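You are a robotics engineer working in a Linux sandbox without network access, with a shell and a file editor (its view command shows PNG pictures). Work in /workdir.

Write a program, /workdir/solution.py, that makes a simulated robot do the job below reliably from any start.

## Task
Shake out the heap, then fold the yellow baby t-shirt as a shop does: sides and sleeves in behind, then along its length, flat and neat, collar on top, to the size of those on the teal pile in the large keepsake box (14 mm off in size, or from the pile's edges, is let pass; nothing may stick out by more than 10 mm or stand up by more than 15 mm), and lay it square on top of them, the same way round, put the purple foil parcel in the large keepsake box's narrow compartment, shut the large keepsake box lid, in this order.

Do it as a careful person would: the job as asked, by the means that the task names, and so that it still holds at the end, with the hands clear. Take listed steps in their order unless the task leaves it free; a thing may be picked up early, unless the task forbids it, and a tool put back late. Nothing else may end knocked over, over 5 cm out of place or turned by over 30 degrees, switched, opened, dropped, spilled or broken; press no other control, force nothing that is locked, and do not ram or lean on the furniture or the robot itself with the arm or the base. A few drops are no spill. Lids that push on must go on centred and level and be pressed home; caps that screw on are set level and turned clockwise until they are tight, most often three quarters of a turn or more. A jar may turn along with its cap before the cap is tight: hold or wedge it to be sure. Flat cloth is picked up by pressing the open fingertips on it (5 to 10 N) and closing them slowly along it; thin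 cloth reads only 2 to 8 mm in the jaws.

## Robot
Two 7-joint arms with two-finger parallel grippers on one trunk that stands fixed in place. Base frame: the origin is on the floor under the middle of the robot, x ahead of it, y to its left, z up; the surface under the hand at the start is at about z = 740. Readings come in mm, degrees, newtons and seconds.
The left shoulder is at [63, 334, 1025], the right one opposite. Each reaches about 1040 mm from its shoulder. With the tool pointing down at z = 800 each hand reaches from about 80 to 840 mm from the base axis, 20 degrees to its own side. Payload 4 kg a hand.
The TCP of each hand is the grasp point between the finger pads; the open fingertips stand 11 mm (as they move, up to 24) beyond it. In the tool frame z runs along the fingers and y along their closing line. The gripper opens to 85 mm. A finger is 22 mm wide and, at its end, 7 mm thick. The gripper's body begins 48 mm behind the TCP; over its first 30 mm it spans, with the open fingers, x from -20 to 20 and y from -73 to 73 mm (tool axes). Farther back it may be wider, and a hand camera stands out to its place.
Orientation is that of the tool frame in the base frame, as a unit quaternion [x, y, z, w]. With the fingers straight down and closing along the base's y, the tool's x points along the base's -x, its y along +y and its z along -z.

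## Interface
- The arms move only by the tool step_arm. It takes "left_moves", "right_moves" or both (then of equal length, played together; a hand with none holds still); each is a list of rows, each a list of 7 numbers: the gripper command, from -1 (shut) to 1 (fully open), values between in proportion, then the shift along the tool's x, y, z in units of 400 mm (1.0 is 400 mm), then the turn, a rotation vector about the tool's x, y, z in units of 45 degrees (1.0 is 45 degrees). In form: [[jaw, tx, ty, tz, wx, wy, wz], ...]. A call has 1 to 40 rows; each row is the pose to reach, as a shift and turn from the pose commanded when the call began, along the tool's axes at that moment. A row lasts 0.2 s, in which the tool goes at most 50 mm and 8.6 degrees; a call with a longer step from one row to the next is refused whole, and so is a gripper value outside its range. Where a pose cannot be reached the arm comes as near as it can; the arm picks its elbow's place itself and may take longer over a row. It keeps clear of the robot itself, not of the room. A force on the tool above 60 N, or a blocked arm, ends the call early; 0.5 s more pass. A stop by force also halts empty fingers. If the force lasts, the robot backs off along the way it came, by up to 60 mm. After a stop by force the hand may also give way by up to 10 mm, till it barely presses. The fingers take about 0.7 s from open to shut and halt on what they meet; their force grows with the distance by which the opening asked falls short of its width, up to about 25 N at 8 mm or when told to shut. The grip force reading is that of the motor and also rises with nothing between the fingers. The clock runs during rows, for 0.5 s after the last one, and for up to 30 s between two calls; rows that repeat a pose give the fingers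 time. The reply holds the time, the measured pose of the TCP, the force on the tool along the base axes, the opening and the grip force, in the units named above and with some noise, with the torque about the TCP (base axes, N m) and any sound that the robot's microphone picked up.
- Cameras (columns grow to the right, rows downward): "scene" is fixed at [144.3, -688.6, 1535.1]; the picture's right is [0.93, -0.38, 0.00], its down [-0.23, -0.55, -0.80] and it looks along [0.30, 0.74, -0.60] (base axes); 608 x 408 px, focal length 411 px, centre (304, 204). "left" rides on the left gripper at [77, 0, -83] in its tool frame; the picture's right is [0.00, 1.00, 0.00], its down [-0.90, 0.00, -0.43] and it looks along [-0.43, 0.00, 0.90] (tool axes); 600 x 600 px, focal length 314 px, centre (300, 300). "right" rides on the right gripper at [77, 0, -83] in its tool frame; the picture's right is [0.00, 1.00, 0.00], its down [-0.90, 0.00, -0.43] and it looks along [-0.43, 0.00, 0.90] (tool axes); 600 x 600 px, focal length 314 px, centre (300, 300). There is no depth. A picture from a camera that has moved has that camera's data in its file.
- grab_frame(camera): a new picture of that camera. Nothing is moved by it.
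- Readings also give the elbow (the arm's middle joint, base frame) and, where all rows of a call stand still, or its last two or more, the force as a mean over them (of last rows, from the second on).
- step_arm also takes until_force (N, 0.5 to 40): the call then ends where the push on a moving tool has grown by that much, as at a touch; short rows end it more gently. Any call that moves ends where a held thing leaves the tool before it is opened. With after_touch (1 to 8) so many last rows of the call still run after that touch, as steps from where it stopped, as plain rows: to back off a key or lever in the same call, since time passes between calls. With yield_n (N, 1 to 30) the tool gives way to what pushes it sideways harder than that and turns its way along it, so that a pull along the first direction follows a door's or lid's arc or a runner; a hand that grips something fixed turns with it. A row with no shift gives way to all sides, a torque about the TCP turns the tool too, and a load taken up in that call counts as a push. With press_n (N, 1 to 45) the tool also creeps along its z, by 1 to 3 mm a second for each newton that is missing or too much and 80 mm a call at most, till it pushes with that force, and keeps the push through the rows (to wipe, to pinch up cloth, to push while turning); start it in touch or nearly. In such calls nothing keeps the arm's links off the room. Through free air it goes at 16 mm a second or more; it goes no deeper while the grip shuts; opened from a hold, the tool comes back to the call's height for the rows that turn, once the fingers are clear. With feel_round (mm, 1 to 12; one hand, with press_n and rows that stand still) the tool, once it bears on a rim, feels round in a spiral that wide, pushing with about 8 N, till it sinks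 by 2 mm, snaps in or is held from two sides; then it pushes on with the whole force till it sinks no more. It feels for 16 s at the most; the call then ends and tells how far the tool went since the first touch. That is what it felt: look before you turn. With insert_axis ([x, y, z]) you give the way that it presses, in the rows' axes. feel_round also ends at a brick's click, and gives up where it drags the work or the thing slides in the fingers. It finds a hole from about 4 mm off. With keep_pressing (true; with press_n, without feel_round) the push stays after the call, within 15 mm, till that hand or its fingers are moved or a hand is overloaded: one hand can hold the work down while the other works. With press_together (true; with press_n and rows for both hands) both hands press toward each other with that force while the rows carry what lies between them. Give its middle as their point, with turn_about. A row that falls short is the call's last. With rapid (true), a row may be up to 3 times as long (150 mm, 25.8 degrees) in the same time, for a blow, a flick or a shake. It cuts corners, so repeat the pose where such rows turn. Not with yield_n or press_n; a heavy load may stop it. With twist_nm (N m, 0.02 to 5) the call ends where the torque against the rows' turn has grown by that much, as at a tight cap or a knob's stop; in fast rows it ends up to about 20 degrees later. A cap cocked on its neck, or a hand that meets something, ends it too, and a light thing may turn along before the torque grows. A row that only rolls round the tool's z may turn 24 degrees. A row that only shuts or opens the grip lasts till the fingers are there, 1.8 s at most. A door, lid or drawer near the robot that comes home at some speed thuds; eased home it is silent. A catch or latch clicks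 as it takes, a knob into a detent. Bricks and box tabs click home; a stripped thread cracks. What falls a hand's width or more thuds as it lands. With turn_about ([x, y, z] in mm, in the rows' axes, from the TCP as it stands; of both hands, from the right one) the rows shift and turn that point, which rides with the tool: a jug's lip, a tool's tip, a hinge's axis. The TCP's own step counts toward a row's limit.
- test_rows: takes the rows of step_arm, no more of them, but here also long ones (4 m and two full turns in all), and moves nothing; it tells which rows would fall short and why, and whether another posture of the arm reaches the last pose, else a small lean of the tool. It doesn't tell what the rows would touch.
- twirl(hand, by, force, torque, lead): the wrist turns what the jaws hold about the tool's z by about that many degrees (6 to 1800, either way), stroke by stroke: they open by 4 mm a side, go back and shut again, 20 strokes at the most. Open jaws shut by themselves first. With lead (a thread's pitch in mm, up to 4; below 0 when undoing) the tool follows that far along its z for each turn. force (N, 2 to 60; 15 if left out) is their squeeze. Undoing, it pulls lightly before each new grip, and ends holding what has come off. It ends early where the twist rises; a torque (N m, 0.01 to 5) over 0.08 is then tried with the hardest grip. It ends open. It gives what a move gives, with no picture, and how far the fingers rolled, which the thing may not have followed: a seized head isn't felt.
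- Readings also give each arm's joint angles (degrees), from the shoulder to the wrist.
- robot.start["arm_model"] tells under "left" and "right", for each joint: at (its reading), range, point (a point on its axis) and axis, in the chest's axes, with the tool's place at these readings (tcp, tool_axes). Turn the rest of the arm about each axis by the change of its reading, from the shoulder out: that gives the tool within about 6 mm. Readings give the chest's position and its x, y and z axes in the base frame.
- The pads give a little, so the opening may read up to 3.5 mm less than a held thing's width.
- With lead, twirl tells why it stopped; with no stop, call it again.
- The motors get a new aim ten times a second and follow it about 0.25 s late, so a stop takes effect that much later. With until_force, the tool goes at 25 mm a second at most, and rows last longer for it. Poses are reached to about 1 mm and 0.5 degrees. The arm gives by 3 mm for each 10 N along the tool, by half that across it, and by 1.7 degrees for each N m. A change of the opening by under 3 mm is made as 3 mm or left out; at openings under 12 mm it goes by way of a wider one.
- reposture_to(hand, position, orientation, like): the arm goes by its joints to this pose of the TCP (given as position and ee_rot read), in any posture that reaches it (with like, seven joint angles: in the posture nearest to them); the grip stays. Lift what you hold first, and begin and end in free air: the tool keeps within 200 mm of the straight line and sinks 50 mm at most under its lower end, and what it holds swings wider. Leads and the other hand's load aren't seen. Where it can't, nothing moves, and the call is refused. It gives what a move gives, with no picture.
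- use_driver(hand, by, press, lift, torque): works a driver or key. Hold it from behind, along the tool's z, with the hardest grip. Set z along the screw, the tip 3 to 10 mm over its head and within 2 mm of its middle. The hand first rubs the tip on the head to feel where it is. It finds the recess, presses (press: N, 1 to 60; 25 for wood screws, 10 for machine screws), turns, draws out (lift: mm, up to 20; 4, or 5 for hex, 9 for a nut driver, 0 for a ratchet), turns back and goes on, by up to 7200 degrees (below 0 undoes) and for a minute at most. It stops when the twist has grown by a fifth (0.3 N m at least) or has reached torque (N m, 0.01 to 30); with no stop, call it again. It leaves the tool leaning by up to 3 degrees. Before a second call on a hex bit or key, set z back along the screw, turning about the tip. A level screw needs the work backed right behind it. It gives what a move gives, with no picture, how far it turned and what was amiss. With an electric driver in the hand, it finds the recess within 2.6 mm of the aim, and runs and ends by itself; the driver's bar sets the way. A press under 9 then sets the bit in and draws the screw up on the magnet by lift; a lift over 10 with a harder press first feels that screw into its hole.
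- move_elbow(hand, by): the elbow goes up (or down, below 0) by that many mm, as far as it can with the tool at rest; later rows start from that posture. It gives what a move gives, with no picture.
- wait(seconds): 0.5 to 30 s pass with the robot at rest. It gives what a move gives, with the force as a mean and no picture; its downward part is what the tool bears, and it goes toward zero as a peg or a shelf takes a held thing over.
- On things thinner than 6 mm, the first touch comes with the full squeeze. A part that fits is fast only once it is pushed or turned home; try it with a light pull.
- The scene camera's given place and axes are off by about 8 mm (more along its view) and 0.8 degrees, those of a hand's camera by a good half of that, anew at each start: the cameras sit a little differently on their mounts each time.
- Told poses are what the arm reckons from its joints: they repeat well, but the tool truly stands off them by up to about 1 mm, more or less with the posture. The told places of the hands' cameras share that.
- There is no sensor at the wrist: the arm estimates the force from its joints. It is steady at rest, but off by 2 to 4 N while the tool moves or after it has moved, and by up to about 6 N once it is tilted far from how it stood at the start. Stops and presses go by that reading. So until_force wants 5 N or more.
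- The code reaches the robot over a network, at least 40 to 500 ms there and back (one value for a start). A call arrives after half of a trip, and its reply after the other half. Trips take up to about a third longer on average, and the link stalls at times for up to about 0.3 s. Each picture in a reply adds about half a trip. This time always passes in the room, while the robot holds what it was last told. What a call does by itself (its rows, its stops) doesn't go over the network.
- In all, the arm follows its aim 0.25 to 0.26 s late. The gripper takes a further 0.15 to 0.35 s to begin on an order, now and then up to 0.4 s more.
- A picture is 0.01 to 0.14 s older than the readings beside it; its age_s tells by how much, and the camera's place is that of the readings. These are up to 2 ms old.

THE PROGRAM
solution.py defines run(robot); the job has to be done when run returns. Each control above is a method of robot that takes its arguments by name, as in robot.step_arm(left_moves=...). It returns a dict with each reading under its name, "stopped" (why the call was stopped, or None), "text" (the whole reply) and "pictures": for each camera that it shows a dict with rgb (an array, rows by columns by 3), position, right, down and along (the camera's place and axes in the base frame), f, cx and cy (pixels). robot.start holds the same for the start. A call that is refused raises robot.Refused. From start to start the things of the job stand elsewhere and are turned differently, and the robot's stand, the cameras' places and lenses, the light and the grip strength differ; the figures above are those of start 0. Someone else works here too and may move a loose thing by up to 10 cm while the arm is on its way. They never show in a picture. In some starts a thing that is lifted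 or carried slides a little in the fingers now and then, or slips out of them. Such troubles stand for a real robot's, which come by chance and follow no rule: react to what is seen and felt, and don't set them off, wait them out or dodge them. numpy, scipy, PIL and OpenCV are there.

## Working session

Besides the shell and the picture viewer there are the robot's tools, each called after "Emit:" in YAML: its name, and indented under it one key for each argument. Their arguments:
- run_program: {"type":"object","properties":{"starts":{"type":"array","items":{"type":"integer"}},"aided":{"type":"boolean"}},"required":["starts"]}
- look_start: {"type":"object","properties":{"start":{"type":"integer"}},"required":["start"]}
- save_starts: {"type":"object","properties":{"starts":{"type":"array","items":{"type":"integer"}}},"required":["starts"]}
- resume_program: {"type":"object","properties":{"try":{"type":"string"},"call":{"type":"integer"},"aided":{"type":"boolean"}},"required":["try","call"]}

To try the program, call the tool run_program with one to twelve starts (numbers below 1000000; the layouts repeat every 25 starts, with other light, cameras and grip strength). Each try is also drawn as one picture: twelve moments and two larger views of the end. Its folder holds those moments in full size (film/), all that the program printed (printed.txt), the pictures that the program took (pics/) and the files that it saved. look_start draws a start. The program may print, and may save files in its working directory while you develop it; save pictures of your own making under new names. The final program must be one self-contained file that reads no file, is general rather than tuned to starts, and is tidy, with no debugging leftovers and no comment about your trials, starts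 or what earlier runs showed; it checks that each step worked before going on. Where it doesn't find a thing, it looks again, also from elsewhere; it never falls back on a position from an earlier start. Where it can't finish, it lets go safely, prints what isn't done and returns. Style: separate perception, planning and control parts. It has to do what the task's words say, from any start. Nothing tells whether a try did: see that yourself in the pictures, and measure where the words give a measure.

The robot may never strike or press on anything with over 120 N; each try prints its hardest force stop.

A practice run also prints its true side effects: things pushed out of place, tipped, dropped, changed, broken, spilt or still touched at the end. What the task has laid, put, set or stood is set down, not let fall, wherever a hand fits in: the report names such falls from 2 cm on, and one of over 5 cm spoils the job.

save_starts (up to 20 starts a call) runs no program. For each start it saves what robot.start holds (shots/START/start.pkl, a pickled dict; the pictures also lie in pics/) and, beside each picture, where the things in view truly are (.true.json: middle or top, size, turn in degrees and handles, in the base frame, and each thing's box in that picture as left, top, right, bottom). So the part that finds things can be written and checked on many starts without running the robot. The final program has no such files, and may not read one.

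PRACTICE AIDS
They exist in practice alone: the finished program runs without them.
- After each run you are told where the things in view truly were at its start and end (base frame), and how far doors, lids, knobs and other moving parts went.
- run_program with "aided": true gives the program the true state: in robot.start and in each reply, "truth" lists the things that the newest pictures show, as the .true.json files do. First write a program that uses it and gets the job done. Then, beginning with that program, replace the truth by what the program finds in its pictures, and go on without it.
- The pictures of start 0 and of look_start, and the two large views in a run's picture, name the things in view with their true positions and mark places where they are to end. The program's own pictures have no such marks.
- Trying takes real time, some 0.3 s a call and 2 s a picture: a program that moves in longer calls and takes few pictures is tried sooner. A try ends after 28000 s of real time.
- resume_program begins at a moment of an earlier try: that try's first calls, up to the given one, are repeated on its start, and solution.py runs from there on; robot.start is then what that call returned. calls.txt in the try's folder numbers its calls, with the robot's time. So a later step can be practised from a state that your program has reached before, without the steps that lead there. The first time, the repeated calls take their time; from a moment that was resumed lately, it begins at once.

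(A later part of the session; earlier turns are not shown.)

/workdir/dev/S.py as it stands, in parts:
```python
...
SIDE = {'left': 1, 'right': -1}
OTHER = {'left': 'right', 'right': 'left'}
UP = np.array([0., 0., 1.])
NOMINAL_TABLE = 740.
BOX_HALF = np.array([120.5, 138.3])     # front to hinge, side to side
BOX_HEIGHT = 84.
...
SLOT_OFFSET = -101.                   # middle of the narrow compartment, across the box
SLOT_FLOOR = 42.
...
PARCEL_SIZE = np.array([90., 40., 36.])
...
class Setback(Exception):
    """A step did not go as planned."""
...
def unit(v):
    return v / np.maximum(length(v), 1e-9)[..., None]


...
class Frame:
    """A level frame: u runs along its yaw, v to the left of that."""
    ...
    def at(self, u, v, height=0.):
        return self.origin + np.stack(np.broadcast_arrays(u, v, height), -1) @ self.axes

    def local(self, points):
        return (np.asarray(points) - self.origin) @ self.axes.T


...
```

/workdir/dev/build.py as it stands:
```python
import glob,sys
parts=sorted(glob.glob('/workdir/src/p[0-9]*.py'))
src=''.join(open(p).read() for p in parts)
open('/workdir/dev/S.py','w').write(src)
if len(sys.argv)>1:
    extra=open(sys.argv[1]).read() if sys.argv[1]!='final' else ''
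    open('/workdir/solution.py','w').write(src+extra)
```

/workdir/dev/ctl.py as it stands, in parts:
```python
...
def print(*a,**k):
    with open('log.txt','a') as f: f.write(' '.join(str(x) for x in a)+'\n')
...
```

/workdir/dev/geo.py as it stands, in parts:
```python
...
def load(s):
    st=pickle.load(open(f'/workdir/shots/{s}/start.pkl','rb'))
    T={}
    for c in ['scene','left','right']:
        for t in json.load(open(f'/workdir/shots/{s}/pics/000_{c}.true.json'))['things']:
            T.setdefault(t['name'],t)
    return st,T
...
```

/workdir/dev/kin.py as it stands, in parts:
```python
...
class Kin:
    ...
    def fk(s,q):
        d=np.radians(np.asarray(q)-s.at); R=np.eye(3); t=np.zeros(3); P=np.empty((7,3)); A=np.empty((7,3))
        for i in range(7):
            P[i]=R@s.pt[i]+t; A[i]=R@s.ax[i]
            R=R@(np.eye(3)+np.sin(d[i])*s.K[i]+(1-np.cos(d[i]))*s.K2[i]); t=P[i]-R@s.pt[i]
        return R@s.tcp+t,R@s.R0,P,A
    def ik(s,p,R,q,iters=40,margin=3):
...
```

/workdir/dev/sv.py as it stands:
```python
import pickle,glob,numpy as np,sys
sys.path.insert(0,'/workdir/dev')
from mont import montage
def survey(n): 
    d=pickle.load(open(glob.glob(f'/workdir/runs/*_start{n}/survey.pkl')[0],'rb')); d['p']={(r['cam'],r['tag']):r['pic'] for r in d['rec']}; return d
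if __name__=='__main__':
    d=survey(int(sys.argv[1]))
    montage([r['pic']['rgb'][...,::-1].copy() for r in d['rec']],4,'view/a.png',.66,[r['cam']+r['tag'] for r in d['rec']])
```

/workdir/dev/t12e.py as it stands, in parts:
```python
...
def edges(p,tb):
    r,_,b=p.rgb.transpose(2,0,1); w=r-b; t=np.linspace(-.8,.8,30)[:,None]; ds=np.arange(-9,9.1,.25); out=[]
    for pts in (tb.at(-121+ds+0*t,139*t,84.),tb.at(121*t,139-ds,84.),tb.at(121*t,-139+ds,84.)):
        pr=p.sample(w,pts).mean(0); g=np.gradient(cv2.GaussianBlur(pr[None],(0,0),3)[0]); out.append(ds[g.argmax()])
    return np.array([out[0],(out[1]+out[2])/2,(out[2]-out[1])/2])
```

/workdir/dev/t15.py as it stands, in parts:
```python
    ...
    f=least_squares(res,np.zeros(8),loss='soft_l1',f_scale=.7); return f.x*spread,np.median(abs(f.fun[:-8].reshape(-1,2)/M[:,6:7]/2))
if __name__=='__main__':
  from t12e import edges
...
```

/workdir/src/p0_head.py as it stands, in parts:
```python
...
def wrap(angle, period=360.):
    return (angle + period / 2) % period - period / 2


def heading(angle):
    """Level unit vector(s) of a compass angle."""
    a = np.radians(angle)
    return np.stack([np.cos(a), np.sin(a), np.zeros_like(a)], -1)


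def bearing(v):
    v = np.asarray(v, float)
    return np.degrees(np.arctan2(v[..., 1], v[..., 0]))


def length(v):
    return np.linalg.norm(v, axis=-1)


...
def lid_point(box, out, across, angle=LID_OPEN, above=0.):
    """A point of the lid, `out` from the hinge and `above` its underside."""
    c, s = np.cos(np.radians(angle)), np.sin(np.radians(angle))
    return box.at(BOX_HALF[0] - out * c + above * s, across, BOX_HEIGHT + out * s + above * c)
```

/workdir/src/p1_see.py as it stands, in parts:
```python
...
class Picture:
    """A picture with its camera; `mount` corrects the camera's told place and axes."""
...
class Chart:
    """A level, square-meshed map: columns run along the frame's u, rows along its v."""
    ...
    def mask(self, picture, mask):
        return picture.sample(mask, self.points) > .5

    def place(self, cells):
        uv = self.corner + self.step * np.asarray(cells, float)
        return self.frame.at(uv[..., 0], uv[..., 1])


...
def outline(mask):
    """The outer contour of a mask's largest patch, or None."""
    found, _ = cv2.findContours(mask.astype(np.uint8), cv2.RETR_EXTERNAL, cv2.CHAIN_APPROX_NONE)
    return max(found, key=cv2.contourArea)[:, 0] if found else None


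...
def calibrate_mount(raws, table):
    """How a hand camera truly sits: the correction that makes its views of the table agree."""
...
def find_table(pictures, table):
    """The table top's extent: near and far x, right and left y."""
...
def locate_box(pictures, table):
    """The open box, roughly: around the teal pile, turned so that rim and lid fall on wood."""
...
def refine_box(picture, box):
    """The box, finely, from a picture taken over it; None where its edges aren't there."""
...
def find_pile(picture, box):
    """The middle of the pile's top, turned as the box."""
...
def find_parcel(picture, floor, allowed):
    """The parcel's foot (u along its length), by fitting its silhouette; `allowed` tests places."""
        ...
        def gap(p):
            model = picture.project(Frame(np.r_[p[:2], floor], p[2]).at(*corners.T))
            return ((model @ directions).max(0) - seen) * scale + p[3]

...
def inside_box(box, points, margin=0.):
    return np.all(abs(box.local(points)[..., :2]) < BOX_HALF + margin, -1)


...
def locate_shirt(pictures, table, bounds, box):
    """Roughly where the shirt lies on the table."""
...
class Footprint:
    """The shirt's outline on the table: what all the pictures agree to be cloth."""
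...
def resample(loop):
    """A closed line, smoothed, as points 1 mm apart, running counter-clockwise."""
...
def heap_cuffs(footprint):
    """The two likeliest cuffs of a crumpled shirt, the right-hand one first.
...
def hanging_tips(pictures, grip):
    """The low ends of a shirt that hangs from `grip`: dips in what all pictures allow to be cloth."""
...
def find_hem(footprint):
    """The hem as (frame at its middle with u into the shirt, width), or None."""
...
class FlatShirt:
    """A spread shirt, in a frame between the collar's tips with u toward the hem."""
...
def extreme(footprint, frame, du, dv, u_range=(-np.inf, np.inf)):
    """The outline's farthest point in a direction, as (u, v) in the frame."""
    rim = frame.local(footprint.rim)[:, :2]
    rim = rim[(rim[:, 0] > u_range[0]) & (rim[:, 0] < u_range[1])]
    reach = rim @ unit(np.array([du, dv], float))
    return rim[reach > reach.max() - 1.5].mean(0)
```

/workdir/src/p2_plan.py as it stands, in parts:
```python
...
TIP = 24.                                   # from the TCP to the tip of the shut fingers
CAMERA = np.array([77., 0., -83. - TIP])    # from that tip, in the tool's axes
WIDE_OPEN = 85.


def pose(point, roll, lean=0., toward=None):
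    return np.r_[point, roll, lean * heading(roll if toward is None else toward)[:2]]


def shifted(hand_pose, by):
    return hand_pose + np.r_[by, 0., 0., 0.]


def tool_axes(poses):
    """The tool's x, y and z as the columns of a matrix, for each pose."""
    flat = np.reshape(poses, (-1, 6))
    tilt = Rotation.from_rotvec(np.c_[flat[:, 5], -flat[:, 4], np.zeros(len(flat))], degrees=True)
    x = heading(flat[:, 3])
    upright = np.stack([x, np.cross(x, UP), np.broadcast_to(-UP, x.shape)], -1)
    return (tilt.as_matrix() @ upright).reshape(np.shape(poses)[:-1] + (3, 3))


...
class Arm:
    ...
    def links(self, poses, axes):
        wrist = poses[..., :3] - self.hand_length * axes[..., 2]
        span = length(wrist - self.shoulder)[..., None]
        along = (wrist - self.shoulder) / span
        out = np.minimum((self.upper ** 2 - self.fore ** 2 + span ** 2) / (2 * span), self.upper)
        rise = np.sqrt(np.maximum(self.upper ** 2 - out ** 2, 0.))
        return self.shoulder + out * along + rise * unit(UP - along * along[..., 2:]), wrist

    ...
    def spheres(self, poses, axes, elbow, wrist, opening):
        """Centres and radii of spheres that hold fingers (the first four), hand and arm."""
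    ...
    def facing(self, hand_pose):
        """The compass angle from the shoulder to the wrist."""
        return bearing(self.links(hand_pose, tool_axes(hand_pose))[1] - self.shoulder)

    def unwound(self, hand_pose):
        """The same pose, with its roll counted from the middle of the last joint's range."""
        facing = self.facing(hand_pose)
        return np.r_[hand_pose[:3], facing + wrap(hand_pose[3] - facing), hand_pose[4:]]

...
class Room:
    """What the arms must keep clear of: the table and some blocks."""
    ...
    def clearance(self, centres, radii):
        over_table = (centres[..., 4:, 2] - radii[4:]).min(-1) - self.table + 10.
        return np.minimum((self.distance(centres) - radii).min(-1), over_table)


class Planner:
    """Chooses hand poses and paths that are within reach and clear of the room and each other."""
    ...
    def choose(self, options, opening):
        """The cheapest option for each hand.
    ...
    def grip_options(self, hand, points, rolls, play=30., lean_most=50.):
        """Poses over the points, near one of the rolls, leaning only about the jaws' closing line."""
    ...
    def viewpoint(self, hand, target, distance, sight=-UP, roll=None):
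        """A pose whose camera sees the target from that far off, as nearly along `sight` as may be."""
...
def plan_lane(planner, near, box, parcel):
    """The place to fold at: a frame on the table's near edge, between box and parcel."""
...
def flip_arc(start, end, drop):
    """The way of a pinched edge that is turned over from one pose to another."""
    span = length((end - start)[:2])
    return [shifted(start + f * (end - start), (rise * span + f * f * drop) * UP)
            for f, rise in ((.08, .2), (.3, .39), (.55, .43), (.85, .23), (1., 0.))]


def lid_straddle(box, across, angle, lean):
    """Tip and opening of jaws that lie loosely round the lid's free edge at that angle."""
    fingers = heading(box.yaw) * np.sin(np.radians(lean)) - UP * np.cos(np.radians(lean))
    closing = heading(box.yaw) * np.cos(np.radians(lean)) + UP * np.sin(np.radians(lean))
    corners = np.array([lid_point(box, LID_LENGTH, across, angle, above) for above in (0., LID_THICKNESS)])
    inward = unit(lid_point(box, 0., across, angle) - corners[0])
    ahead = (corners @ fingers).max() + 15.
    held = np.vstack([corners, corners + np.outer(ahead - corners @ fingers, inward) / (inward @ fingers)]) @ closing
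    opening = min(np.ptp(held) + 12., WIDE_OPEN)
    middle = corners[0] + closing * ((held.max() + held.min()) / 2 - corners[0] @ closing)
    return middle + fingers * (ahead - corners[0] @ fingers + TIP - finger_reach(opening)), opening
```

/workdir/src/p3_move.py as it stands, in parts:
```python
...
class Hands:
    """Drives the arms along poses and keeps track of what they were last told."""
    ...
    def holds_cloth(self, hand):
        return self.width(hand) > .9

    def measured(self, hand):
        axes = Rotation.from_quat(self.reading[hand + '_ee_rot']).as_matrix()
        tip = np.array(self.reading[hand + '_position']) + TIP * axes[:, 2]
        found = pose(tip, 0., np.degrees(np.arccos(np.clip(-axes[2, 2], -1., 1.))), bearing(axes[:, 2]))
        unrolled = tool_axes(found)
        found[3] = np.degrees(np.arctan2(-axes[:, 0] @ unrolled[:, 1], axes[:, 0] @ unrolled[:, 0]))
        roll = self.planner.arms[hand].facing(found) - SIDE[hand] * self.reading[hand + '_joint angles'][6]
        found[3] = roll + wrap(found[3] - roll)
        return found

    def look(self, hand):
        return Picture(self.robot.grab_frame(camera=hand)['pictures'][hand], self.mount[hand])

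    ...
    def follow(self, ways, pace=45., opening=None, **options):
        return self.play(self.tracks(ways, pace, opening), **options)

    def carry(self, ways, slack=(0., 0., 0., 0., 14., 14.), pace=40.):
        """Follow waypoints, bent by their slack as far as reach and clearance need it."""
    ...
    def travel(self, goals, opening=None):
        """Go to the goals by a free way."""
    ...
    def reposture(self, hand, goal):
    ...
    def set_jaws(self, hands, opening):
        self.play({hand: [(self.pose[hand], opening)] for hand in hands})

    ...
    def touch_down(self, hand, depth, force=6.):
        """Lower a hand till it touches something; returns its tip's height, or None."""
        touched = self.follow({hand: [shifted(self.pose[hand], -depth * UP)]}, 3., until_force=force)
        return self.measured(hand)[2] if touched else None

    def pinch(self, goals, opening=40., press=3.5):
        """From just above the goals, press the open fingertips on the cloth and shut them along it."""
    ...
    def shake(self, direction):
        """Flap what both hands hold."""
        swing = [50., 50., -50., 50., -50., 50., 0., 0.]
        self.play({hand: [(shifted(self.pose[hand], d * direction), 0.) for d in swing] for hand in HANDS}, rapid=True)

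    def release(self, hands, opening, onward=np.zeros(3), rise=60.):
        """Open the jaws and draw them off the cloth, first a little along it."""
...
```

View /workdir/view/a.png

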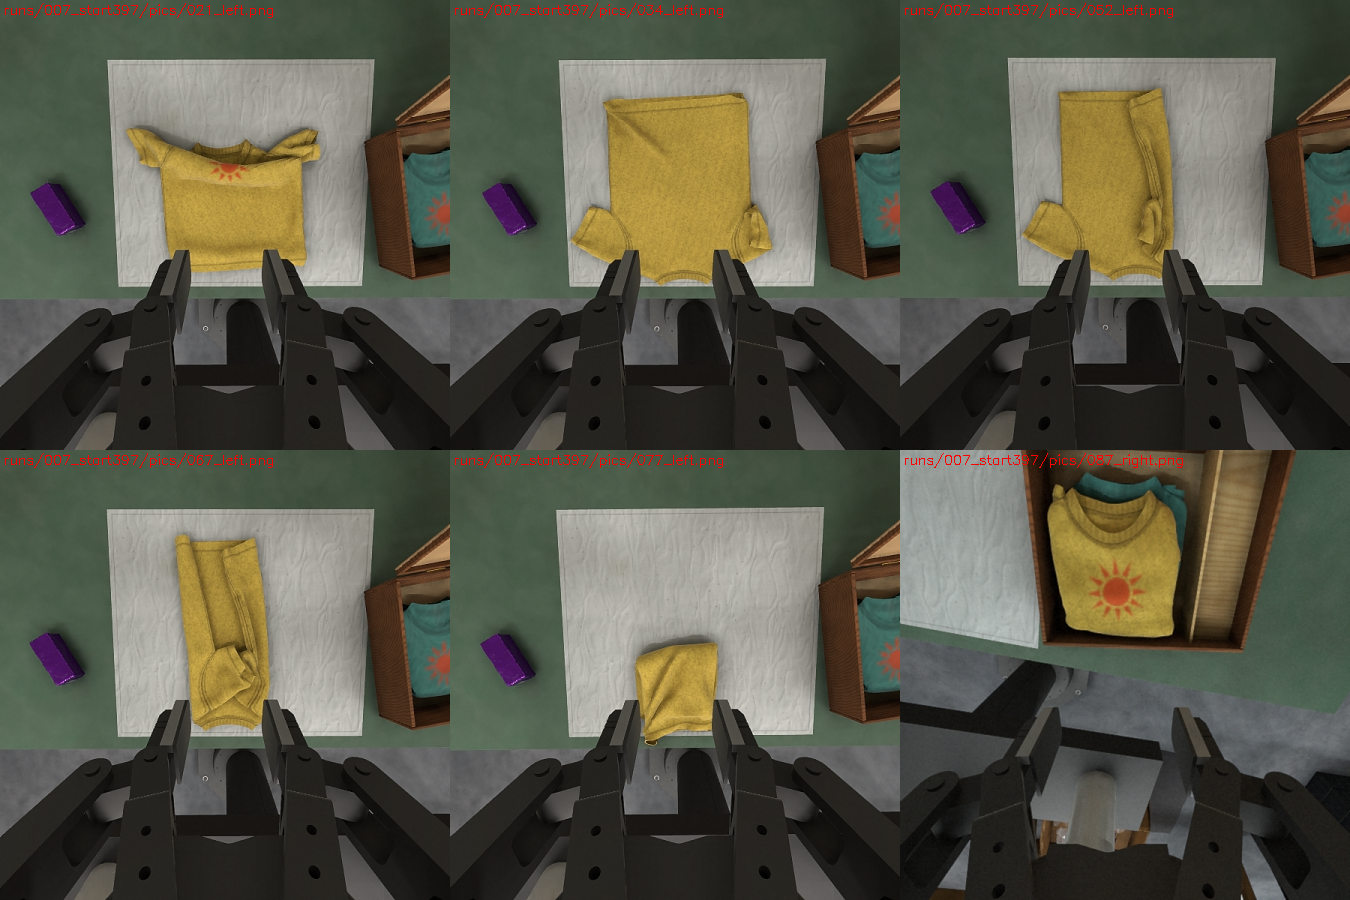

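```bash
cd /workdir && python3 - <<'E'
import re
p=open('src/p2_plan.py').read()
# pose helpers
p=p.replace('''def tool_axes(poses):''','''def turned(hand_pose, point, by, forward=np.zeros(3)):
    """A pose taken to another point, turned about the vertical and leant on by a level vector."""
    lean = length(hand_pose[4:]) * heading(bearing(hand_pose[4:]) + by) + forward
    return np.r_[point, hand_pose[3] + by, lean[:2]]


def pose_of(tip, axes, roll_near):
    """The pose of a tool with these axes, its roll counted from near a given one."""
    found = pose(tip, 0., np.degrees(np.arccos(np.clip(-axes[2, 2], -1., 1.))), bearing(axes[:, 2]))
    unrolled = tool_axes(found)
    roll = np.degrees(np.arctan2(-axes[:, 0] @ unrolled[:, 1], axes[:, 0] @ unrolled[:, 0]))
    found[3] = roll_near + wrap(roll - roll_near)
    return found


def tool_axes(poses):''')
i=p.index('def lid_straddle')
p=p[:i]+'''def plan_transfer(planner, hand, source, target):
    """Poses of a hand that grips the parcel across its width at two places, and their cost."""
    runs, costs = [], []
    for first, second, lean in product((0., 180.), (0., 180.), np.arange(-40., 41., 5.)):
        tip = PARCEL_SIZE[2] - PARCEL_BITE + 7. * abs(np.sin(np.radians(lean)))
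        runs.append([planner.arms[hand].unwound(pose(frame.at(0., 0., tip + above), frame.yaw + flip, lean))
                     for frame, flip, above in ((source, first, HOVER), (target, second, HOVER))])
        costs.append((lean / 18.) ** 2 + abs(runs[-1][1][3] - runs[-1][0][3]) / 180.)
    chosen, cost = planner.choose({hand: (np.array(runs), np.array(costs))}, 50.)
    return shifted(chosen[hand], -HOVER * UP), cost


def plan_lid(planner, box):
    """A hand and its way round the lid's arc, with its jaws loosely round a free corner."""
    angles = np.linspace(LID_OPEN, 4.5, 12)
    plans = []
    for hand in HANDS:
        runs, costs = [], []
        for side, camera, first, last in product((1, -1), (1, -1), (10., 35., 60., 85.), (5., 25., 45., 65., 85.)):
            run = []
            for angle, slant in zip(angles, np.radians(np.linspace(first, last, len(angles)))):
                out, across, above = (lid_point(box, *axis[:2], angle, axis[2]) - lid_point(box, 0., 0.)
                                      for axis in np.eye(3))
                fingers = -np.cos(slant) * side * across - np.sin(slant) * out
                axes = np.stack([np.cross(camera * above, fingers), camera * above, fingers], 1)
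                tip = lid_point(box, LID_LENGTH - 18., side * (BOX_HALF[1] - 18.), angle, LID_THICKNESS / 2)
                run.append(pose_of(tip, axes, run[-1][3]) if run else planner.arms[hand].unwound(pose_of(tip, axes, 0.)))
            runs.append([withdrawn(run[0], 75.), *run, withdrawn(run[-1], 55.)])
            costs.append(abs(last - first) / 60.)
        planner.room = Room(planner.room.table)
        chosen, cost = planner.choose({hand: (np.array(runs), np.array(costs))}, LID_THICKNESS)
        plans.append((cost, hand, chosen[hand]))
    return min(plans, key=lambda plan: plan[0])[1:]
'''
p=p.replace('''def shifted(hand_pose, by):
    return hand_pose + np.r_[by, 0., 0., 0.]
''','''def shifted(hand_pose, by):
    return hand_pose + np.r_[by, 0., 0., 0.]


def withdrawn(hand_pose, distance):
    return shifted(hand_pose, -distance * tool_axes(hand_pose)[:, 2])
''')
p=p.replace('''WIDE_OPEN = 85.
''','''WIDE_OPEN = 85.
HOVER = 60.                                 # height from which a hand comes straight down
PARCEL_BITE = 18.
''')
open('src/p2_plan.py','w').write(p)
m=open('src/p3_move.py').read()
a=m.index("        found = pose(tip, 0., np.degrees"); b=m.index("    def look(self")
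m=m[:a]+'''        facing = self.planner.arms[hand].facing(pose_of(tip, axes, 0.))
        return pose_of(tip, axes, facing - SIDE[hand] * self.reading[hand + '_joint angles'][6])

'''+m[b:]
open('src/p3_move.py','w').write(m)
E
python3 - <<'E'
import pickle,numpy as np
s=pickle.load(open('/workdir/shots/0/start.pkl','rb'))
print(s.keys()); print(s['arm_model']['left']['range'], s['arm_model']['right']['range'])
E
cat dev/t4.py | head -20; sed -n 1,40p dev/t13.py; cat dev/t17.py | head -30
```

```text
dict_keys(['stopped', 'text', 't', 'left_position', 'left_ee_rot', 'left_ft_force', 'left_moment', 'left_gripper_width', 'left_grip_force', 'left_joint angles', 'left_elbow', 'right_position', 'right_ee_rot', 'right_ft_force', 'right_moment', 'right_gripper_width', 'right_grip_force', 'right_joint angles', 'right_elbow', 'chest position', 'chest axes', 'pictures', 'arm_model'])
[[-175.0, 175.0], [-126.0, 126.0], [-175.0, 175.0], [2.0, 145.0], [-175.0, 175.0], [-117.0, 117.0], [-175.0, 175.0]] [[-175.0, 175.0], [-126.0, 126.0], [-175.0, 175.0], [2.0, 145.0], [-175.0, 175.0], [-117.0, 117.0], [-175.0, 175.0]]
import sys; sys.path.insert(0,'/workdir/dev')
from geo import *
ims=[]
for s in range(25):
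    st,T=load(s)
    b=T.get('folded teal t-shirt'); n=T.get("large keepsake box's narrow compartment"); p=T.get('purple foil parcel'); h=T.get('yellow baby t-shirt')
    g=lambda t:t and [int(v) for v in t.get('centre',t.get('top'))[:2]]
    print(s,'pile',g(b),'nar',g(n),n and n.get('yaw'),'parcel',g(p),p and p.get('yaw'),'heap',g(h))
    im=ortho(st['pictures']['scene'],(580,100),(450,950),740,res=5)
    for x in range(200,1001,200):
        cv2.line(im,(0,int((1030-x)/5)),(6,int((1030-x)/5)),(0,0,255),1)
    for y in range(-800,1001,200):
        cv2.line(im,(int((1050-y)/5),0),(int((1050-y)/5),12 if y else 180),(0,0,255),1)
    ims.append(im)
from mont import montage
montage(ims,4,'view/c.png',1.0)
from t11 import *
np.set_printoptions(precision=1,suppress=True,linewidth=220)
ims=[]
for n,keys in ((1011,['box','A','C']),(1010,['box','A','C'])):
    d=survey(n); T=d['T']; nar=T["large keepsake box's narrow compartment"]; a=nar['yaw']+90; tb=Frame(np.array(nar['top'])+101*heading(a+90),a); tb.origin[2]=740
    m,_=cal([d['p']['right',k] for k in ['A','B','C','heap','box']],np.array([4,4,4,.4,.4,.4,1,2]))
    for k in keys:
        p=Pic2(d['p']['right',k],m); c=Chart(Frame(tb.at(0,0,84),a),160,170,.65)
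        im=p.sample(p.rgb,c.points).clip(0,255).astype(np.uint8)[...,::-1].copy()
        cv2.rectangle(im,(int(39/.65),int(31/.65)),(int(281/.65),int(309/.65)),(255,0,0),1); ims.append(im)
montage(ims,3,'/workdir/view/a.png',1)
import build, time, glob
from sv import *; from show import *; from geo import loadpic
np.set_printoptions(precision=1,suppress=True,linewidth=220)
for n in range(1000,1012):
    d=survey(n); T=d['T']; M=pickle.load(open(f'/workdir/view/mount{n}.pkl','rb'))
    P={k:Picture(v,M[k[0]]) for k,v in d['p'].items() if k[0]!='scene'}
    high=[P[h,k] for h in HANDS for k in 'ABC']; B=find_table(high,740.)
    b=refine_box(P['right','box'],locate_box(high,740.)); m=locate_shirt(high,740.,B,b)
    t=T['yellow baby t-shirt']; c=np.array(t['centre']); H=Frame(c,bearing(np.array(t['neck'])-c))
    F=Footprint([P['right',k] for k in ('A','B','heap')],m,B,b); C=heap_cuffs(F)
    print(n,F.area,'cuff',H.local(C[0])[:2],H.local(C[1])[:2],find_hem(F))
ims=[]; box=Frame(np.array([556.,-326,740]),10.); B=(315,1100,-700,900)
for d in sorted(glob.glob('../runs/007_start*'))+sorted(glob.glob('../runs/006_start*')):
    fs=[f for f in sorted(glob.glob(d+'/pics/*_left.png'))]
    fs=[f for f in fs if loadpic(f)['position'][2]>1120 and '000_' not in f][:2]
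    for f in fs:
        r=loadpic(f); r['rgb']=r['rgb'].copy(); p=Picture(r); p.unobstructed=lambda: np.ones((600,600),bool)
        F=Footprint([p],np.array([540.,90,742]),B,box); h=find_hem(F)
        im,px=topview(p,[540,90,742],230,1.75)
        for q in F.rim[::3]: im[tuple(np.clip(px(q)[::-1],0,len(im)-1))]=(255,0,0)
        lab='none'
        if h:
            for s in (1,-1): cv2.circle(im,px(h[0].at(0,s*h[1]/2)),4,(0,0,255),1)
            S_=FlatShirt(F,h[0]); lab='w%d L%d m%.0f a%d p%d'%(h[1],S_.length,S_.misfit,F.area/1000,F.print_area)
            if S_.length>300:
                for q in np.vstack([S_.TOP,S_.FLANK]):
                    for s in (1,-1): cv2.circle(im,px(S_.frame.at(q[0],s*q[1])),1,(0,0,255),-1)
        cv2.putText(im,lab,(30,14),0,.45,(0,0,0)); ims.append(im)
montage(ims[:30],6,'/workdir/view/a.png',1)
```

```bash
cd /workdir && sed -i '/        planner.room = Room(planner.room.table)/d' src/p2_plan.py && cat > src/p4_job.py <<'E'


# ======================================================================================
# The job
# ======================================================================================

STATIONS = ((400., 365., 490., 0.), (450., 365., 410., 80.), (450., 250., 410., -80.),
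            (430., 600., 450., 40.), (580., 400., 470., 0.), (400., 170., 500., -20.))
FOLD = dict(hem_in=9., hem_sum=156., sleeve_in=17., sleeve_sum=162., half=365., press=3.5)


class Job:
    def __init__(self, robot):
        self.table = NOMINAL_TABLE
        self.planner = Planner(robot.start, Room(self.table))
        self.hands = Hands(robot, self.planner)
        self.bounds = self.box = self.pile = self.parcel = self.shirt = self.lane = None

    # ---- looking -----------------------------------------------------------------------

    def furnish(self, parcel=True, **box_state):
        self.planner.room = Room(self.table, self.box, self.parcel if parcel else None, **box_state)

    def parked(self, hand, beside):
        y = SIDE[hand] * np.clip(SIDE[hand] * beside[1] + 360., 230., 650.)
        return self.planner.arms[hand].unwound(pose((340., y, self.table + 430.), SIDE[hand] * 20.))

    def nearer_hand(self, point):
        return 'left' if point[1] > 0 else 'right'

    def inspect(self, hand, target, distance, sight=-UP, roll=None):
        self.hands.travel({hand: self.planner.viewpoint(hand, target, distance, sight, roll),
                           OTHER[hand]: self.parked(OTHER[hand], target)}, WIDE_OPEN)
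        return self.hands.look(hand)

    def overviews(self):
        """Pictures of the whole table, more of them each time they are asked for."""
        views = {hand: [] for hand in HANDS}
        for count, (x, y, height, roll) in enumerate(STATIONS, 1):
            goals = {hand: pose((x, SIDE[hand] * y, self.table + height), SIDE[hand] * roll, 11., 0.) for hand in HANDS}
            self.hands.travel(goals, WIDE_OPEN)
            for hand in HANDS:
                views[hand].append(self.hands.look(hand))
            if count >= 3:
                yield views

    def on_table(self, point):
        near, far, right, left = self.bounds
        return near - 20. < point[0] < far and right < point[1] < left

    def parcel_in(self, pictures):
        found = (find_parcel(p, self.table, lambda at: self.on_table(at) and not inside_box(self.box, at))
                 for p in pictures)
        return next((parcel for parcel in found if parcel is not None), None)

    def survey(self):
        """Find the table, box, shirt and parcel, and learn how the cameras sit."""
        x, y, height, roll = STATIONS[0]
        for hand in HANDS:
            self.hands.reposture(hand, pose((x, SIDE[hand] * y, self.table + height), roll, 11.))
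        for views in self.overviews():
            pictures = views['left'] + views['right']
            self.bounds, self.box = find_table(pictures, self.table), locate_box(pictures, self.table)
            if self.bounds and self.box:
                self.parcel, self.shirt = self.parcel_in(pictures), locate_shirt(pictures, self.table, self.bounds, self.box)
                if self.parcel and self.shirt is not None:
                    break
        else:
            raise Setback('the box, the shirt and the parcel were not all found')
        self.furnish()
        self.lane = plan_lane(self.planner, self.bounds[0], self.box, self.parcel)
        for hand, target, roll in (('right', self.shirt, None), ('right', self.shirt, 60.),
                                   ('left', self.parcel.origin, None), ('left', self.lane.at(250., 0.), 0.)):
            views[hand].append(self.inspect(hand, target, 310., roll=roll))
        self.feel_table()
        for hand in HANDS:
            self.hands.mount[hand] = calibrate_mount([p.raw for p in views[hand]], self.table)
        self.parcel = self.parcel_in([Picture(p.raw, self.hands.mount['left']) for p in views['left'][::-1]]) or self.parcel
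        self.measure_box()
        self.lane = plan_lane(self.planner, self.bounds[0], self.box, self.parcel)

    def feel_table(self):
        hand, spot = 'left', self.lane.at(200., 0., 25.)
        grips, _ = self.planner.choose({hand: self.planner.grip_options(hand, [spot], [self.lane.yaw], 0., 0.)}, 0.)
        self.hands.travel({hand: shifted(grips[hand], 30. * UP)}, 0.)
        self.hands.follow({hand: [grips[hand]]})
        height = self.hands.touch_down(hand, 45.)
        self.hands.follow({hand: [shifted(grips[hand], 30. * UP)]})
        if height is None:
            raise Setback('the table was not felt')
        self.table = height

    def box_view(self, distance=400.):
        return self.inspect('right', self.box.at(-10., 0., BOX_HEIGHT), distance, roll=self.box.yaw)

    def measure_box(self):
        """Place box and pile exactly, wherever they stand by now."""
        for distance in (400., 460., 360., 500.):
            picture = self.box_view(distance)
            rough = locate_box([picture], self.table)
            box = rough and refine_box(picture, rough)
            pile = box and find_pile(picture, box)
            self.box = box or rough or self.box
            self.furnish()
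            if pile and length(box.origin - picture.place * [1, 1, 0] - self.table * UP) < 160.:
                self.pile = pile
                return
        raise Setback('the box and its pile could not be measured')

    def shirt_outline(self):
        """The shirt's outline, wherever it lies."""
        for _ in range(4):
            in_lane = length(self.shirt - self.lane.at(230., 0.)) < 170.
            if in_lane:
                pictures = [self.inspect('left', self.lane.at(235., 0.), 520., roll=self.lane.yaw)]
            else:
                hand = self.nearer_hand(self.shirt - self.box.origin)
                pictures = [self.inspect(hand, self.shirt, 350., sight) for sight in (-UP, .35 * heading(60.) - UP)]
            found = locate_shirt(pictures, self.table, self.bounds, self.box)
            if found is None:
                found = next((at for views in self.overviews() if (at := locate_shirt(
                    views['left'] + views['right'], self.table, self.bounds, self.box)) is not None), None)
                if found is None:
                    break
                self.shirt = found
                continue
            footprint = Footprint(pictures, found, self.bounds, self.box)
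            if footprint.cut_off:
                pictures.append(self.inspect('left' if in_lane else hand, footprint.middle - 40. * heading(0.), 570.))
                footprint = Footprint(pictures, found, self.bounds, self.box)
            self.shirt = footprint.middle
            return footprint
        raise Setback('the shirt was not found')

    # ---- shaking out -------------------------------------------------------------------

    def take_cloth(self, options, opening, press=None):
        """Pinch the cloth with the hands that have options; returns their runs of poses."""
        grips, _ = self.planner.choose(options, opening)
        goals = {hand: shifted(run[0], HOVER * UP) for hand, run in grips.items()}
        for hand, run in grips.items():
            goals.setdefault(OTHER[hand], self.parked(OTHER[hand], run[0]))
        self.hands.travel(goals, opening)
        for deeper in (0., 1.5):
            if self.hands.pinch({hand: run[0] for hand, run in grips.items()}, opening, FOLD['press'] + deeper):
                return grips
            self.hands.release(grips, opening, rise=40.)
        raise Setback('the cloth slipped from the pinch')

    def hang_by(self, cuff, inward):
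        """Lift the shirt by a cuff with the right hand and hang it where the left can get at it."""
        options = self.planner.grip_options('right', [cuff + 10. * heading(inward)], [inward - 18., inward + 162.], 10., 40.)
        grip = self.take_cloth({'right': options}, 40.)['right'][0]
        hang = np.array([self.bounds[0] + 135., np.clip(self.lane.origin[1] - 50., -60., 150.), self.table + 510.])
        if hang[1] < self.box.at(0., BOX_HALF[1])[1] + 80.:
            hang[0] = min(hang[0], self.box.at(-30., BOX_HALF[1])[0])
        way = [shifted(grip, (-20., 0., 160.))]
        for v, height, roll, lean, toward in ((-BOX_HALF[1] - 130., 470., grip[3], 30., 0.), (0., 540., 60., 55., 40.)):
            point = self.box.at(-40., v, height)
            if grip[1] - 60. < point[1] < hang[1] - 80.:
                way.append(pose(point, roll, lean, toward))
        way.append(pose(hang, 90., 55., 75.))
        self.hands.carry({'right': way, 'left': [self.parked('left', hang)] * len(way)}, (15., 15., 15., 15., 12., 12.), 45.)
        if not self.hands.holds_cloth('right'):
            raise Setback('the shirt slipped from the hand')

    def catch_other_cuff(self):
        """With the left hand, take the low end of the hanging shirt that is likeliest to be a cuff."""
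        grip = self.hands.pose['right'][:3]
        for _ in range(3):
            pictures = []
            for dx in (110., 0., -110.):
                self.hands.travel({'left': pose(grip + (dx, 235., -335.), -90., 90.)}, WIDE_OPEN)
                pictures.append(self.hands.look('left'))
            tips = hanging_tips(pictures, grip)
            if not tips:
                continue
            goal = pose(max(tips, key=lambda tip: tip[0] + tip[1]) + (0., -20., 26.), -90., 90.)
            self.hands.follow({'left': [withdrawn(goal, 100.), goal]}, 30., 60.)
            self.hands.set_jaws(['left'], 0.)
            if self.hands.holds_cloth('left'):
                return
            self.hands.follow({'left': [withdrawn(goal, 120.)]}, 30., 60.)
        raise Setback('the hanging shirt was not caught')

    def shake_and_lay(self, held, lifts, lays):
        """Raise the shirt between both hands, shake it and draw it flat onto the lane, away from the robot."""
        half = length(self.hands.pose['left'][:3] - self.hands.pose['right'][:3]) / 2

        def ways(steps):
            return {hand: [np.r_[self.lane.at(u, SIDE[hand] * half, height), held[hand][3:]] for u, height in steps]
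                    for hand in HANDS}

        self.hands.carry(ways(lifts), (0., 0., 0., 12., 14., 14.))
        self.hands.shake(heading(self.lane.yaw))
        self.hands.carry(ways(lays), (0., 0., 0., 12., 14., 14.))
        self.shirt = self.lane.at(230., 0.)
        self.hands.release(HANDS, 38., 12. * heading(self.lane.yaw))

    def lay_by_cuffs(self, cuff, inward):
        self.hang_by(cuff, inward)
        self.catch_other_cuff()
        held = {hand: pose(UP, self.lane.yaw - SIDE[hand] * 90., 18.) for hand in HANDS}
        self.shake_and_lay(held, [(100., 410.)], [(10., 360.), (30., 290.), (270., 50.), (320., 25.), (330., 10.)])

    def lay_by_hem(self, hem, width):
        corners = sorted(hem.at(9., np.array([1., -1.]) * (width / 2 - 16.)), key=lambda p: -self.lane.local(p)[1])
        across = bearing(corners[0] - corners[1])
        options = {hand: self.planner.grip_options(hand, [corner], [across + 180. * (hand == 'left'), across + 180. * (hand == 'right')])
                   for hand, corner in zip(HANDS, corners)}
        grips = self.take_cloth(options, 38.)
        held = {hand: turned(run[0], UP, wrap(self.lane.yaw + 90. - across)) for hand, run in grips.items()}
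        self.shake_and_lay(held, [(np.mean(self.lane.local(corners)[:, 0]) / 2 + 80., 160.), (100., 390.)],
                           [(15., 380.), (35., 310.), (315., 50.), (380., 20.), (395., 6.)])

    def spread_shirt(self):
        """Shake the shirt out till it lies flat on its face with the collar toward the robot."""
        for attempt in range(10):
            footprint = self.shirt_outline()
            hem, width = find_hem(footprint) or (None, None)
            face_up = footprint.print_area > 60
            hem_away = hem is not None and abs(wrap(hem.yaw - self.lane.yaw)) > 90.
            try:
                if hem is None:
                    cuff = heap_cuffs(footprint)[0]
                    self.lay_by_cuffs(cuff, bearing(footprint.middle - cuff))
                elif hem_away and face_up:
                    cuff = hem.at(*extreme(footprint, hem, .3, -1.))
                    self.lay_by_cuffs(cuff, bearing(footprint.middle - cuff))
                elif hem_away and (flat := FlatShirt(footprint, hem)).misfit < 14. + attempt and flat.length > 330.:
                    return flat
                else:
                    self.lay_by_hem(hem, width)
            except Setback as setback:
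                self.recover(setback)
        raise Setback('the shirt could not be spread flat')

    # ---- folding -----------------------------------------------------------------------

    def turn_over(self, frame, start, end, opening=32.):
        """One hand pinches an edge at (u, v) and turns it over to another place."""
        points = [frame.at(*start), frame.at(*end)]
        options = {hand: self.planner.grip_options(hand, points, [frame.yaw, frame.yaw + 180.], 10.) for hand in HANDS}
        hand = min(HANDS, key=lambda h: self.planner.choose({h: options[h]}, opening)[1] + (h == 'right'))
        a, b = self.take_cloth({hand: options[hand]}, opening)[hand]
        self.hands.follow({hand: flip_arc(a, b, 7.)}, 25.)
        self.hands.release([hand], 26., 18. * unit((b - a)[:3]))

    def fold_side(self, frame, side, footprint):
        u, v = extreme(footprint, frame, 1., side)
        v -= side * FOLD['hem_in']
        self.turn_over(frame, (u - 17., v), (u - 17., side * FOLD['hem_sum'] - v))
        u, v = extreme(self.shirt_outline(), frame, 0., side, (30., 200.))
        v -= side * FOLD['sleeve_in']
        self.turn_over(frame, (u + 12., v), (u + 12., side * FOLD['sleeve_sum'] - v))

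    def pair_options(self, frame, places):
        """Grips for both hands side by side, at (u, half their distance), closing along u."""
        return {hand: self.planner.grip_options(hand, [frame.at(u, SIDE[hand] * v) for u, v in places],
                                                [frame.yaw - SIDE[hand] * 90., frame.yaw + SIDE[hand] * 90.], 20.)
                for hand in HANDS}

    def fold_in_half(self, frame, footprint):
        u = np.mean([extreme(footprint, frame, 1., .3 * side)[0] for side in (1, -1)]) - 11.
        grips = self.take_cloth(self.pair_options(frame, [(u, 62.), (FOLD['half'] - u + 18., 62.)]), 34.)
        self.hands.follow({hand: flip_arc(*run, 10.) for hand, run in grips.items()}, 32.)
        self.hands.release(HANDS, 26., -18. * heading(frame.yaw))

    def fold_shirt(self, flat):
        frame, footprint = flat.frame, flat.footprint
        for side in (-1, 1):
            self.fold_side(frame, side, footprint)
            footprint = self.shirt_outline()
        frame = strip_frame(footprint, frame)
        self.fold_in_half(frame, footprint)
        return frame

    def lay_on_pile(self, frame):
        """Lift the folded shirt by its fold and draw it onto the pile, so that its front comes up."""
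        self.measure_box()
        footprint = self.shirt_outline()
        fold = extreme(footprint, frame, 1., 0.)[0]
        frame = Frame(frame.at(0., 0., 3.), frame.yaw)
        grips = self.take_cloth(self.pair_options(frame, [(fold - 12., 62.)]), 44.)
        ways = {}
        for hand, (grip,) in grips.items():
            ways[hand] = [shifted(grip, frame.axes.T @ (u, 0., height)) for u, height in ((-16., 50.), (-80., 170.), (-80., 280.))]
            ways[hand] += [turned(grip, self.pile.at(u, SIDE[hand] * 62., height), wrap(self.pile.yaw - frame.yaw),
                                  lean * heading(self.pile.yaw))
                           for u, height, lean in ((20., 240., 20.), (75., 190., 25.), (65., 160., 25.), (-10., 100., 20.),
                                                   (-60., 45., 20.), (-68., 20., 20.))]
        self.furnish(hollow=True)
        self.hands.carry(ways, (0., 0., 0., 8., 12., 12.), 32.)
        self.hands.release(HANDS, 30., -8. * heading(self.pile.yaw), 90.)
        self.furnish()
        self.box_view()

    def stack_shirt(self):
        self.lay_on_pile(self.fold_shirt(self.spread_shirt()))

    # ---- parcel and lid ----------------------------------------------------------------

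    def slot(self):
        return Frame(self.box.at(0., SLOT_OFFSET + 1.5, SLOT_FLOOR), self.box.yaw)

    def measure_parcel(self):
        """Look at the parcel closely, wherever it lies by now."""
        for distance in (300., 480.):
            seen = self.parcel_in([self.inspect(self.nearer_hand(self.parcel.origin + (0., 100., 0.)), self.parcel.origin, distance)])
            if seen:
                return seen
        seen = next(filter(None, (self.parcel_in(views['left'] + views['right']) for views in self.overviews())), None)
        if seen is None:
            raise Setback('the parcel was not found')
        return seen

    def move_parcel(self, hand, pick, place):
        self.furnish(parcel=False)
        self.hands.travel({hand: shifted(pick, HOVER * UP), OTHER[hand]: self.parked(OTHER[hand], pick)}, 75.)
        self.hands.look(hand)
        self.hands.follow({hand: [pick]}, 20.)
        self.hands.set_jaws([hand], 0.)
        if abs(self.hands.width(hand) - PARCEL_SIZE[1]) > 6.:
            raise Setback('the parcel was missed')
        self.hands.follow({hand: [shifted(pick, 130. * UP)]}, 30.)
        self.hands.travel({hand: shifted(place, 80. * UP), OTHER[hand]: self.parked(OTHER[hand], place)})
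        self.hands.look(hand)
        self.hands.follow({hand: [shifted(place, 46. * UP)]}, 20.)
        height = self.hands.touch_down(hand, 56.)
        self.hands.set_jaws([hand], PARCEL_SIZE[1] + 6.)
        self.hands.follow({hand: [shifted(place, 80. * UP)]}, 15.)

    def stow_parcel(self):
        for attempt in range(6):
            self.parcel = self.measure_parcel()
            self.furnish(parcel=False)
            relay = Frame(self.lane.at(190., -60.), self.lane.yaw)
            plans = [(*plan_transfer(self.planner, hand, self.parcel, target), hand, target is relay)
                     for hand in HANDS for target in (self.slot(), relay)]
            (pick, place), _, hand, relayed = min(plans, key=lambda plan: plan[1] + 5. * plan[3])
            self.move_parcel(hand, pick, place)
            if relayed:
                self.parcel = relay
                self.furnish()
                continue
            self.parcel = None
            self.box_view()
            return
        raise Setback('the parcel could not be put in')

    def shut_lid(self):
        self.planner.room = Room(self.table)
        hand, way = plan_lid(self.planner, self.box)
        self.furnish()
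        self.hands.travel({hand: way[0], OTHER[hand]: self.parked(OTHER[hand], self.box.origin + (0., SIDE[OTHER[hand]] * 100., 0.))}, 50.)
        self.hands.follow({hand: way[1:2]}, 20.)
        self.hands.set_jaws([hand], LID_THICKNESS + 14.)
        self.hands.follow({hand: way[2:-2]}, 22.)
        self.hands.follow({hand: way[-2:]}, 10.)
        self.furnish(lid=False)
        self.box_view()

    # ---- setbacks ----------------------------------------------------------------------

    def recover(self, setback):
        raise setback


def run(robot):
    job = Job(robot)
    steps = [('looking over the table', job.survey), ('folding the shirt onto the pile', job.stack_shirt),
             ('putting the parcel in', job.stow_parcel), ('shutting the lid', job.shut_lid)]
    for done, (_, step) in enumerate(steps):
        try:
            step()
        except Setback as setback:
            print(f"Stopped, as {setback}. Not done: {'; '.join(name for name, _ in steps[done:])}.")
            return
E
cat >> src/p1_see.py <<'E'


def edge_line(footprint, frame, side, u_range):
    """The outline's edge on one side of the frame's u axis, as (slope, v at u = 0)."""
    rim = frame.local(footprint.rim)
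    rim = rim[(rim[:, 0] > u_range[0]) & (rim[:, 0] < u_range[1]) & (side * rim[:, 1] > 0)]
    if len(rim) < 20:
        raise Setback('the shirt has lost its shape')
    return least_squares(lambda line: np.polyval(line, rim[:, 0]) - rim[:, 1], [0., np.median(rim[:, 1])],
                         loss='soft_l1', f_scale=3.).x


def strip_frame(footprint, frame, u_range=(45., 310.)):
    """The frame along the middle of a shirt whose sides are folded, from the collar's end."""
    slope, offset = np.mean([edge_line(footprint, frame, side, u_range) for side in (1, -1)], 0)
    middle = Frame(frame.at(0., offset), frame.yaw + np.degrees(np.arctan(slope)))
    return Frame(middle.at(np.mean([extreme(footprint, middle, -1., .25 * side)[0] for side in (1, -1)]), 0.), middle.yaw)
E
cat > dev/dry.py <<'E'
"""kinematic dry run of the whole job with scripted perception"""
import build,sys,time,pickle,numpy as np,cv2,json
import S
from S import *
from kin import Kin
from geo import load
from scipy.spatial.transform import Rotation as Rot
np.set_printoptions(precision=0,suppress=True,linewidth=200)
EDGE=json.load(open('/workdir/dev/edges.json'))
class Fake:
    class Refused(Exception): pass
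    def __init__(s,n):
        s.start,s.T=load(n); s.K={h:Kin(s.start,h) for h in HANDS}
        s.q={h:np.array(s.start[h+'_joint angles']) for h in HANDS}; s.w={h:85 for h in HANDS}; s.t=0; s.n=0
        s.p={h:np.array(s.start[h+'_position']) for h in HANDS}; s.R={h:Rot.from_quat(s.start[h+'_ee_rot']) for h in HANDS}
        s.issues=[]; s.job=None; s.held=3.; s.drift=0
    def reply(s,stopped=None):
        r=dict(t=s.t,stopped=stopped,text='')
        for h in HANDS:
            r.update({h+'_position':s.p[h].tolist(),h+'_ee_rot':s.R[h].as_quat().tolist(),h+'_gripper_width':max(s.w[h],s.held),h+'_joint angles':s.q[h].tolist()})
        return r
    def where(s):
        f=sys._getframe(); names=[]
        while f:
            if f.f_code.co_filename.endswith('S.py') and isinstance(f.f_locals.get('self'),Job): names.append(f.f_code.co_name)
            f=f.f_back
        return '<'.join(names[:3])
    def step_arm(s,left_moves=None,right_moves=None,rapid=False,until_force=None):
        M={h:m for h,m in(('left',left_moves),('right',right_moves)) if m}; p0=dict(s.p); R0=dict(s.R); bad={}; worst=[99,99]
        n=len(next(iter(M.values()))); stopped=None
        if until_force: n=max(1,n-(7 if n<17 else 3)); stopped='touch'
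        for i in range(n):
            B=[]
            for h,m in M.items():
                r=np.array(m[i]); p=p0[h]+R0[h].apply(r[1:4]*400); R=R0[h]*Rot.from_rotvec(r[4:]*45,degrees=True); f=3 if rapid else 1
                if np.linalg.norm(p-s.p[h])>50*f or np.degrees((s.R[h].inv()*R).magnitude())>8.6*f: bad['long']=(h,i,np.linalg.norm(p-s.p[h]).round(),np.degrees((s.R[h].inv()*R).magnitude()).round(1))
                q,ok=s.K[h].ik(p,R.as_matrix(),s.q[h],iters=12,margin=.5); s.p[h]=p; s.R[h]=R; s.w[h]=(r[0]+1)*42.5
                # pull the elbow back up, as the planner assumes
                x=pose_of(p+TIP*R.apply([0,0,1]),R.as_matrix(),0.); arm=s.job.planner.arms[h]; e=arm.links(x,tool_axes(x))[0]
                _,_,P,A=s.K[h].fk(q); s.drift=max(s.drift,length(P[3]-e))
                if ELBOW:
                    Jm=np.vstack([np.cross(A,p-P).T/300,A.T]); null=np.linalg.svd(Jm)[2][-1]; de=np.cross(A[:3],P[3]-P[:3]).T@null[:3]
                    q=np.clip(q+np.degrees(np.clip(de@(e-P[3])/(de@de+300),-.08,.08))*null,s.K[h].lo+1,s.K[h].hi-1); q,ok=s.K[h].ik(p,R.as_matrix(),q,iters=8,margin=.5)
                s.q[h]=q
                if not ok: bad.setdefault('reach',(h,i,p.round(),q.round()))
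            for h in HANDS:
                R=s.R[h].as_matrix(); x=pose_of(s.p[h]+TIP*R[:,2],R,0.); P=s.K[h].fk(s.q[h])[2]
                B.append(s.job.planner.arms[h].spheres(x,R,P[3],P[5],s.w[h]))
                if 'shut_lid'!=s.where()[:8]: worst[0]=min(worst[0],s.job.planner.room.clearance(*B[-1]))
                trunk=(length(B[-1][0][:-2,:2])-B[-1][1][:-2]-110)[B[-1][0][:-2,2]<1150]
                if len(trunk) and trunk.min()<0: bad['trunk']=(h,trunk.min().round())
            worst[1]=min(worst[1],Planner.gap(*B)); s.t+=.2
        s.t+=1; s.n+=1
        if worst[0]<3 and not(until_force or 'move_parcel' in s.where()): bad['room']=round(worst[0])
        if worst[1]<5: bad['gap']=round(worst[1])
        if bad: s.issues.append((s.n,s.where(),bad))
        return s.reply(stopped)
    def reposture_to(s,hand,position,orientation,like):
        s.p[hand]=np.array(position); s.R[hand]=Rot.from_quat(orientation); s.q[hand],ok=s.K[hand].ik(s.p[hand],s.R[hand].as_matrix(),like); return s.reply()
    def grab_frame(s,camera):
        R=s.R[camera]; return dict(pictures={camera:dict(position=s.p[camera]+R.apply([77,0,-83]),right=R.apply([0,1,0]),down=R.apply([-.9,0,-.43]),along=R.apply([-.43,0,.9]),f=314,cx=300,cy=300)})
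def poly_fp(pts,printed=0):
    F=Footprint.__new__(Footprint); pts=np.array(pts); F.chart=c=Chart(Frame(pts.mean(0),0.),360,360,1.)
    m=np.zeros(c.u.shape,np.uint8); cv2.fillPoly(m,[((pts-c.frame.origin)[:,:2]+360).astype(np.int32)],1); F.mask=m>0
    F.area=F.mask.sum(); F.cut_off=False; F.print_area=printed; F.middle=c.points[F.mask].mean(0); F.rim=resample(c.place(outline(F.mask)))
    F.depths=distance_transform_edt(F.mask)-distance_transform_edt(~F.mask); return F
FULL=[(12,0),(1,45),(31,98),(85,200),(135,170),(145,128),(355,128),(355,0)]; FOLDED=[(12,0),(1,45),(20,80),(355,80),(355,0)]; HALF=[(12,0),(1,45),(20,80),(180,80),(180,0)]
def sym(l,r): return np.array(l+[(u,-v) for u,v in r[::-1]],float)
def dry(n):
    R=Fake(n); T=R.T; nar=T["large keepsake box's narrow compartment"]; a=nar['yaw']+90; box=Frame(np.array(nar['top'])+101*heading(a+90),a); box.origin[2]=740
    pc=T['purple foil parcel']; heap=np.r_[T['yellow baby t-shirt']['centre'][:2],740.]; J=R.job=Job(R); st=dict(k=0)
    S.find_table=lambda *a:(EDGE[n],1100,-1000,1100); S.locate_box=lambda *a:box; S.refine_box=lambda *a:box; S.find_pile=lambda *a:Frame(box.at(-3,32,44),box.yaw)
    S.find_parcel=lambda *a:J.parcel or Frame(np.r_[pc['centre'][:2],740.],pc['yaw']); S.locate_shirt=lambda *a:heap if J.shirt is None else J.shirt; S.calibrate_mount=lambda *a:np.zeros(6)
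    S.hanging_tips=lambda p,g:[g+[10,60,-345]]
    def fp(*a):
        k=st['k']; st['k']+=1; L=J.lane; O=Frame(L.at(55,0),L.yaw)
        if k==0: return poly_fp([heap+d for d in ([-35,-95,0],[25,-105,0],[90,-50,0],[95,70,0],[0,85,0],[-70,80,0],[-60,-20,0])])
        if k==1: return poly_fp(L.at(*sym(*[[(70,0),(70,128),(290,128),(300,180),(350,175),(300,0)]]*2).T),300)
        return poly_fp(O.at(*[sym(FULL,FULL),sym(FULL,FULL),sym(FULL,FOLDED),sym(FULL,FOLDED),sym(FOLDED,FOLDED),sym(HALF,HALF)][k-2].T))
    S.Footprint=fp
    t=time.time(); err=''
    try:
        for f in STEPS:
            R.held=38. if f=='stow_parcel' else 3.
            getattr(J,f)()
    except Setback as e:
        import traceback; err='FAIL %s @ %s'%(e,'>'.join(x.name for x in traceback.extract_tb(sys.exc_info()[2])[1:]))
    print(n,'lane',J.lane.origin,J.lane.yaw,'boxleft %.0f'%box.at(0,138)[1],'calls',R.n,'t %.0f cpu %.0f drift %.0f'%(R.t,time.time()-t,R.drift),err,flush=True)
    for i in R.issues[:5]: print('    ',*i)
    return J,R
ELBOW=True; STEPS=['survey','stack_shirt','stow_parcel','shut_lid']
if __name__=='__main__':
    if sys.argv[1]!='all': STEPS=['survey']+sys.argv[1].split(',')
    for n in map(int,sys.argv[2:]): dry(n)
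E
cat > dev/t20.py <<'E'
import build,json
from S import *
from geo import load
E=[]
for n in range(25):
    st,T=load(n); b=find_table([Picture(st['pictures'][h]) for h in HANDS],740.); E.append(round(b[0]))
print(E); json.dump(E,open('/workdir/dev/edges.json','w'))
E
cd dev && python3 t20.py && python3 dry.py all 22
```

```text
[352, 346, 349, 298, 349, 295, 343, 397, 256, 391, 298, 340, 403, 352, 205, 394, 199, 286, 247, 295, 304, 349, 346, 352, 247]Traceback (most recent call last):
  File "/workdir/dev/dry.py", line 2, in <module>
    import build,sys,time,pickle,numpy as np,cv2,json
  File "/workdir/dev/build.py", line 6, in <module>
    extra=open(sys.argv[1]).read() if sys.argv[1]!='final' else ''
          ~~~~^^^^^^^^^^^^^
FileNotFoundError: [Errno 2] No such file or directory: 'all'
```

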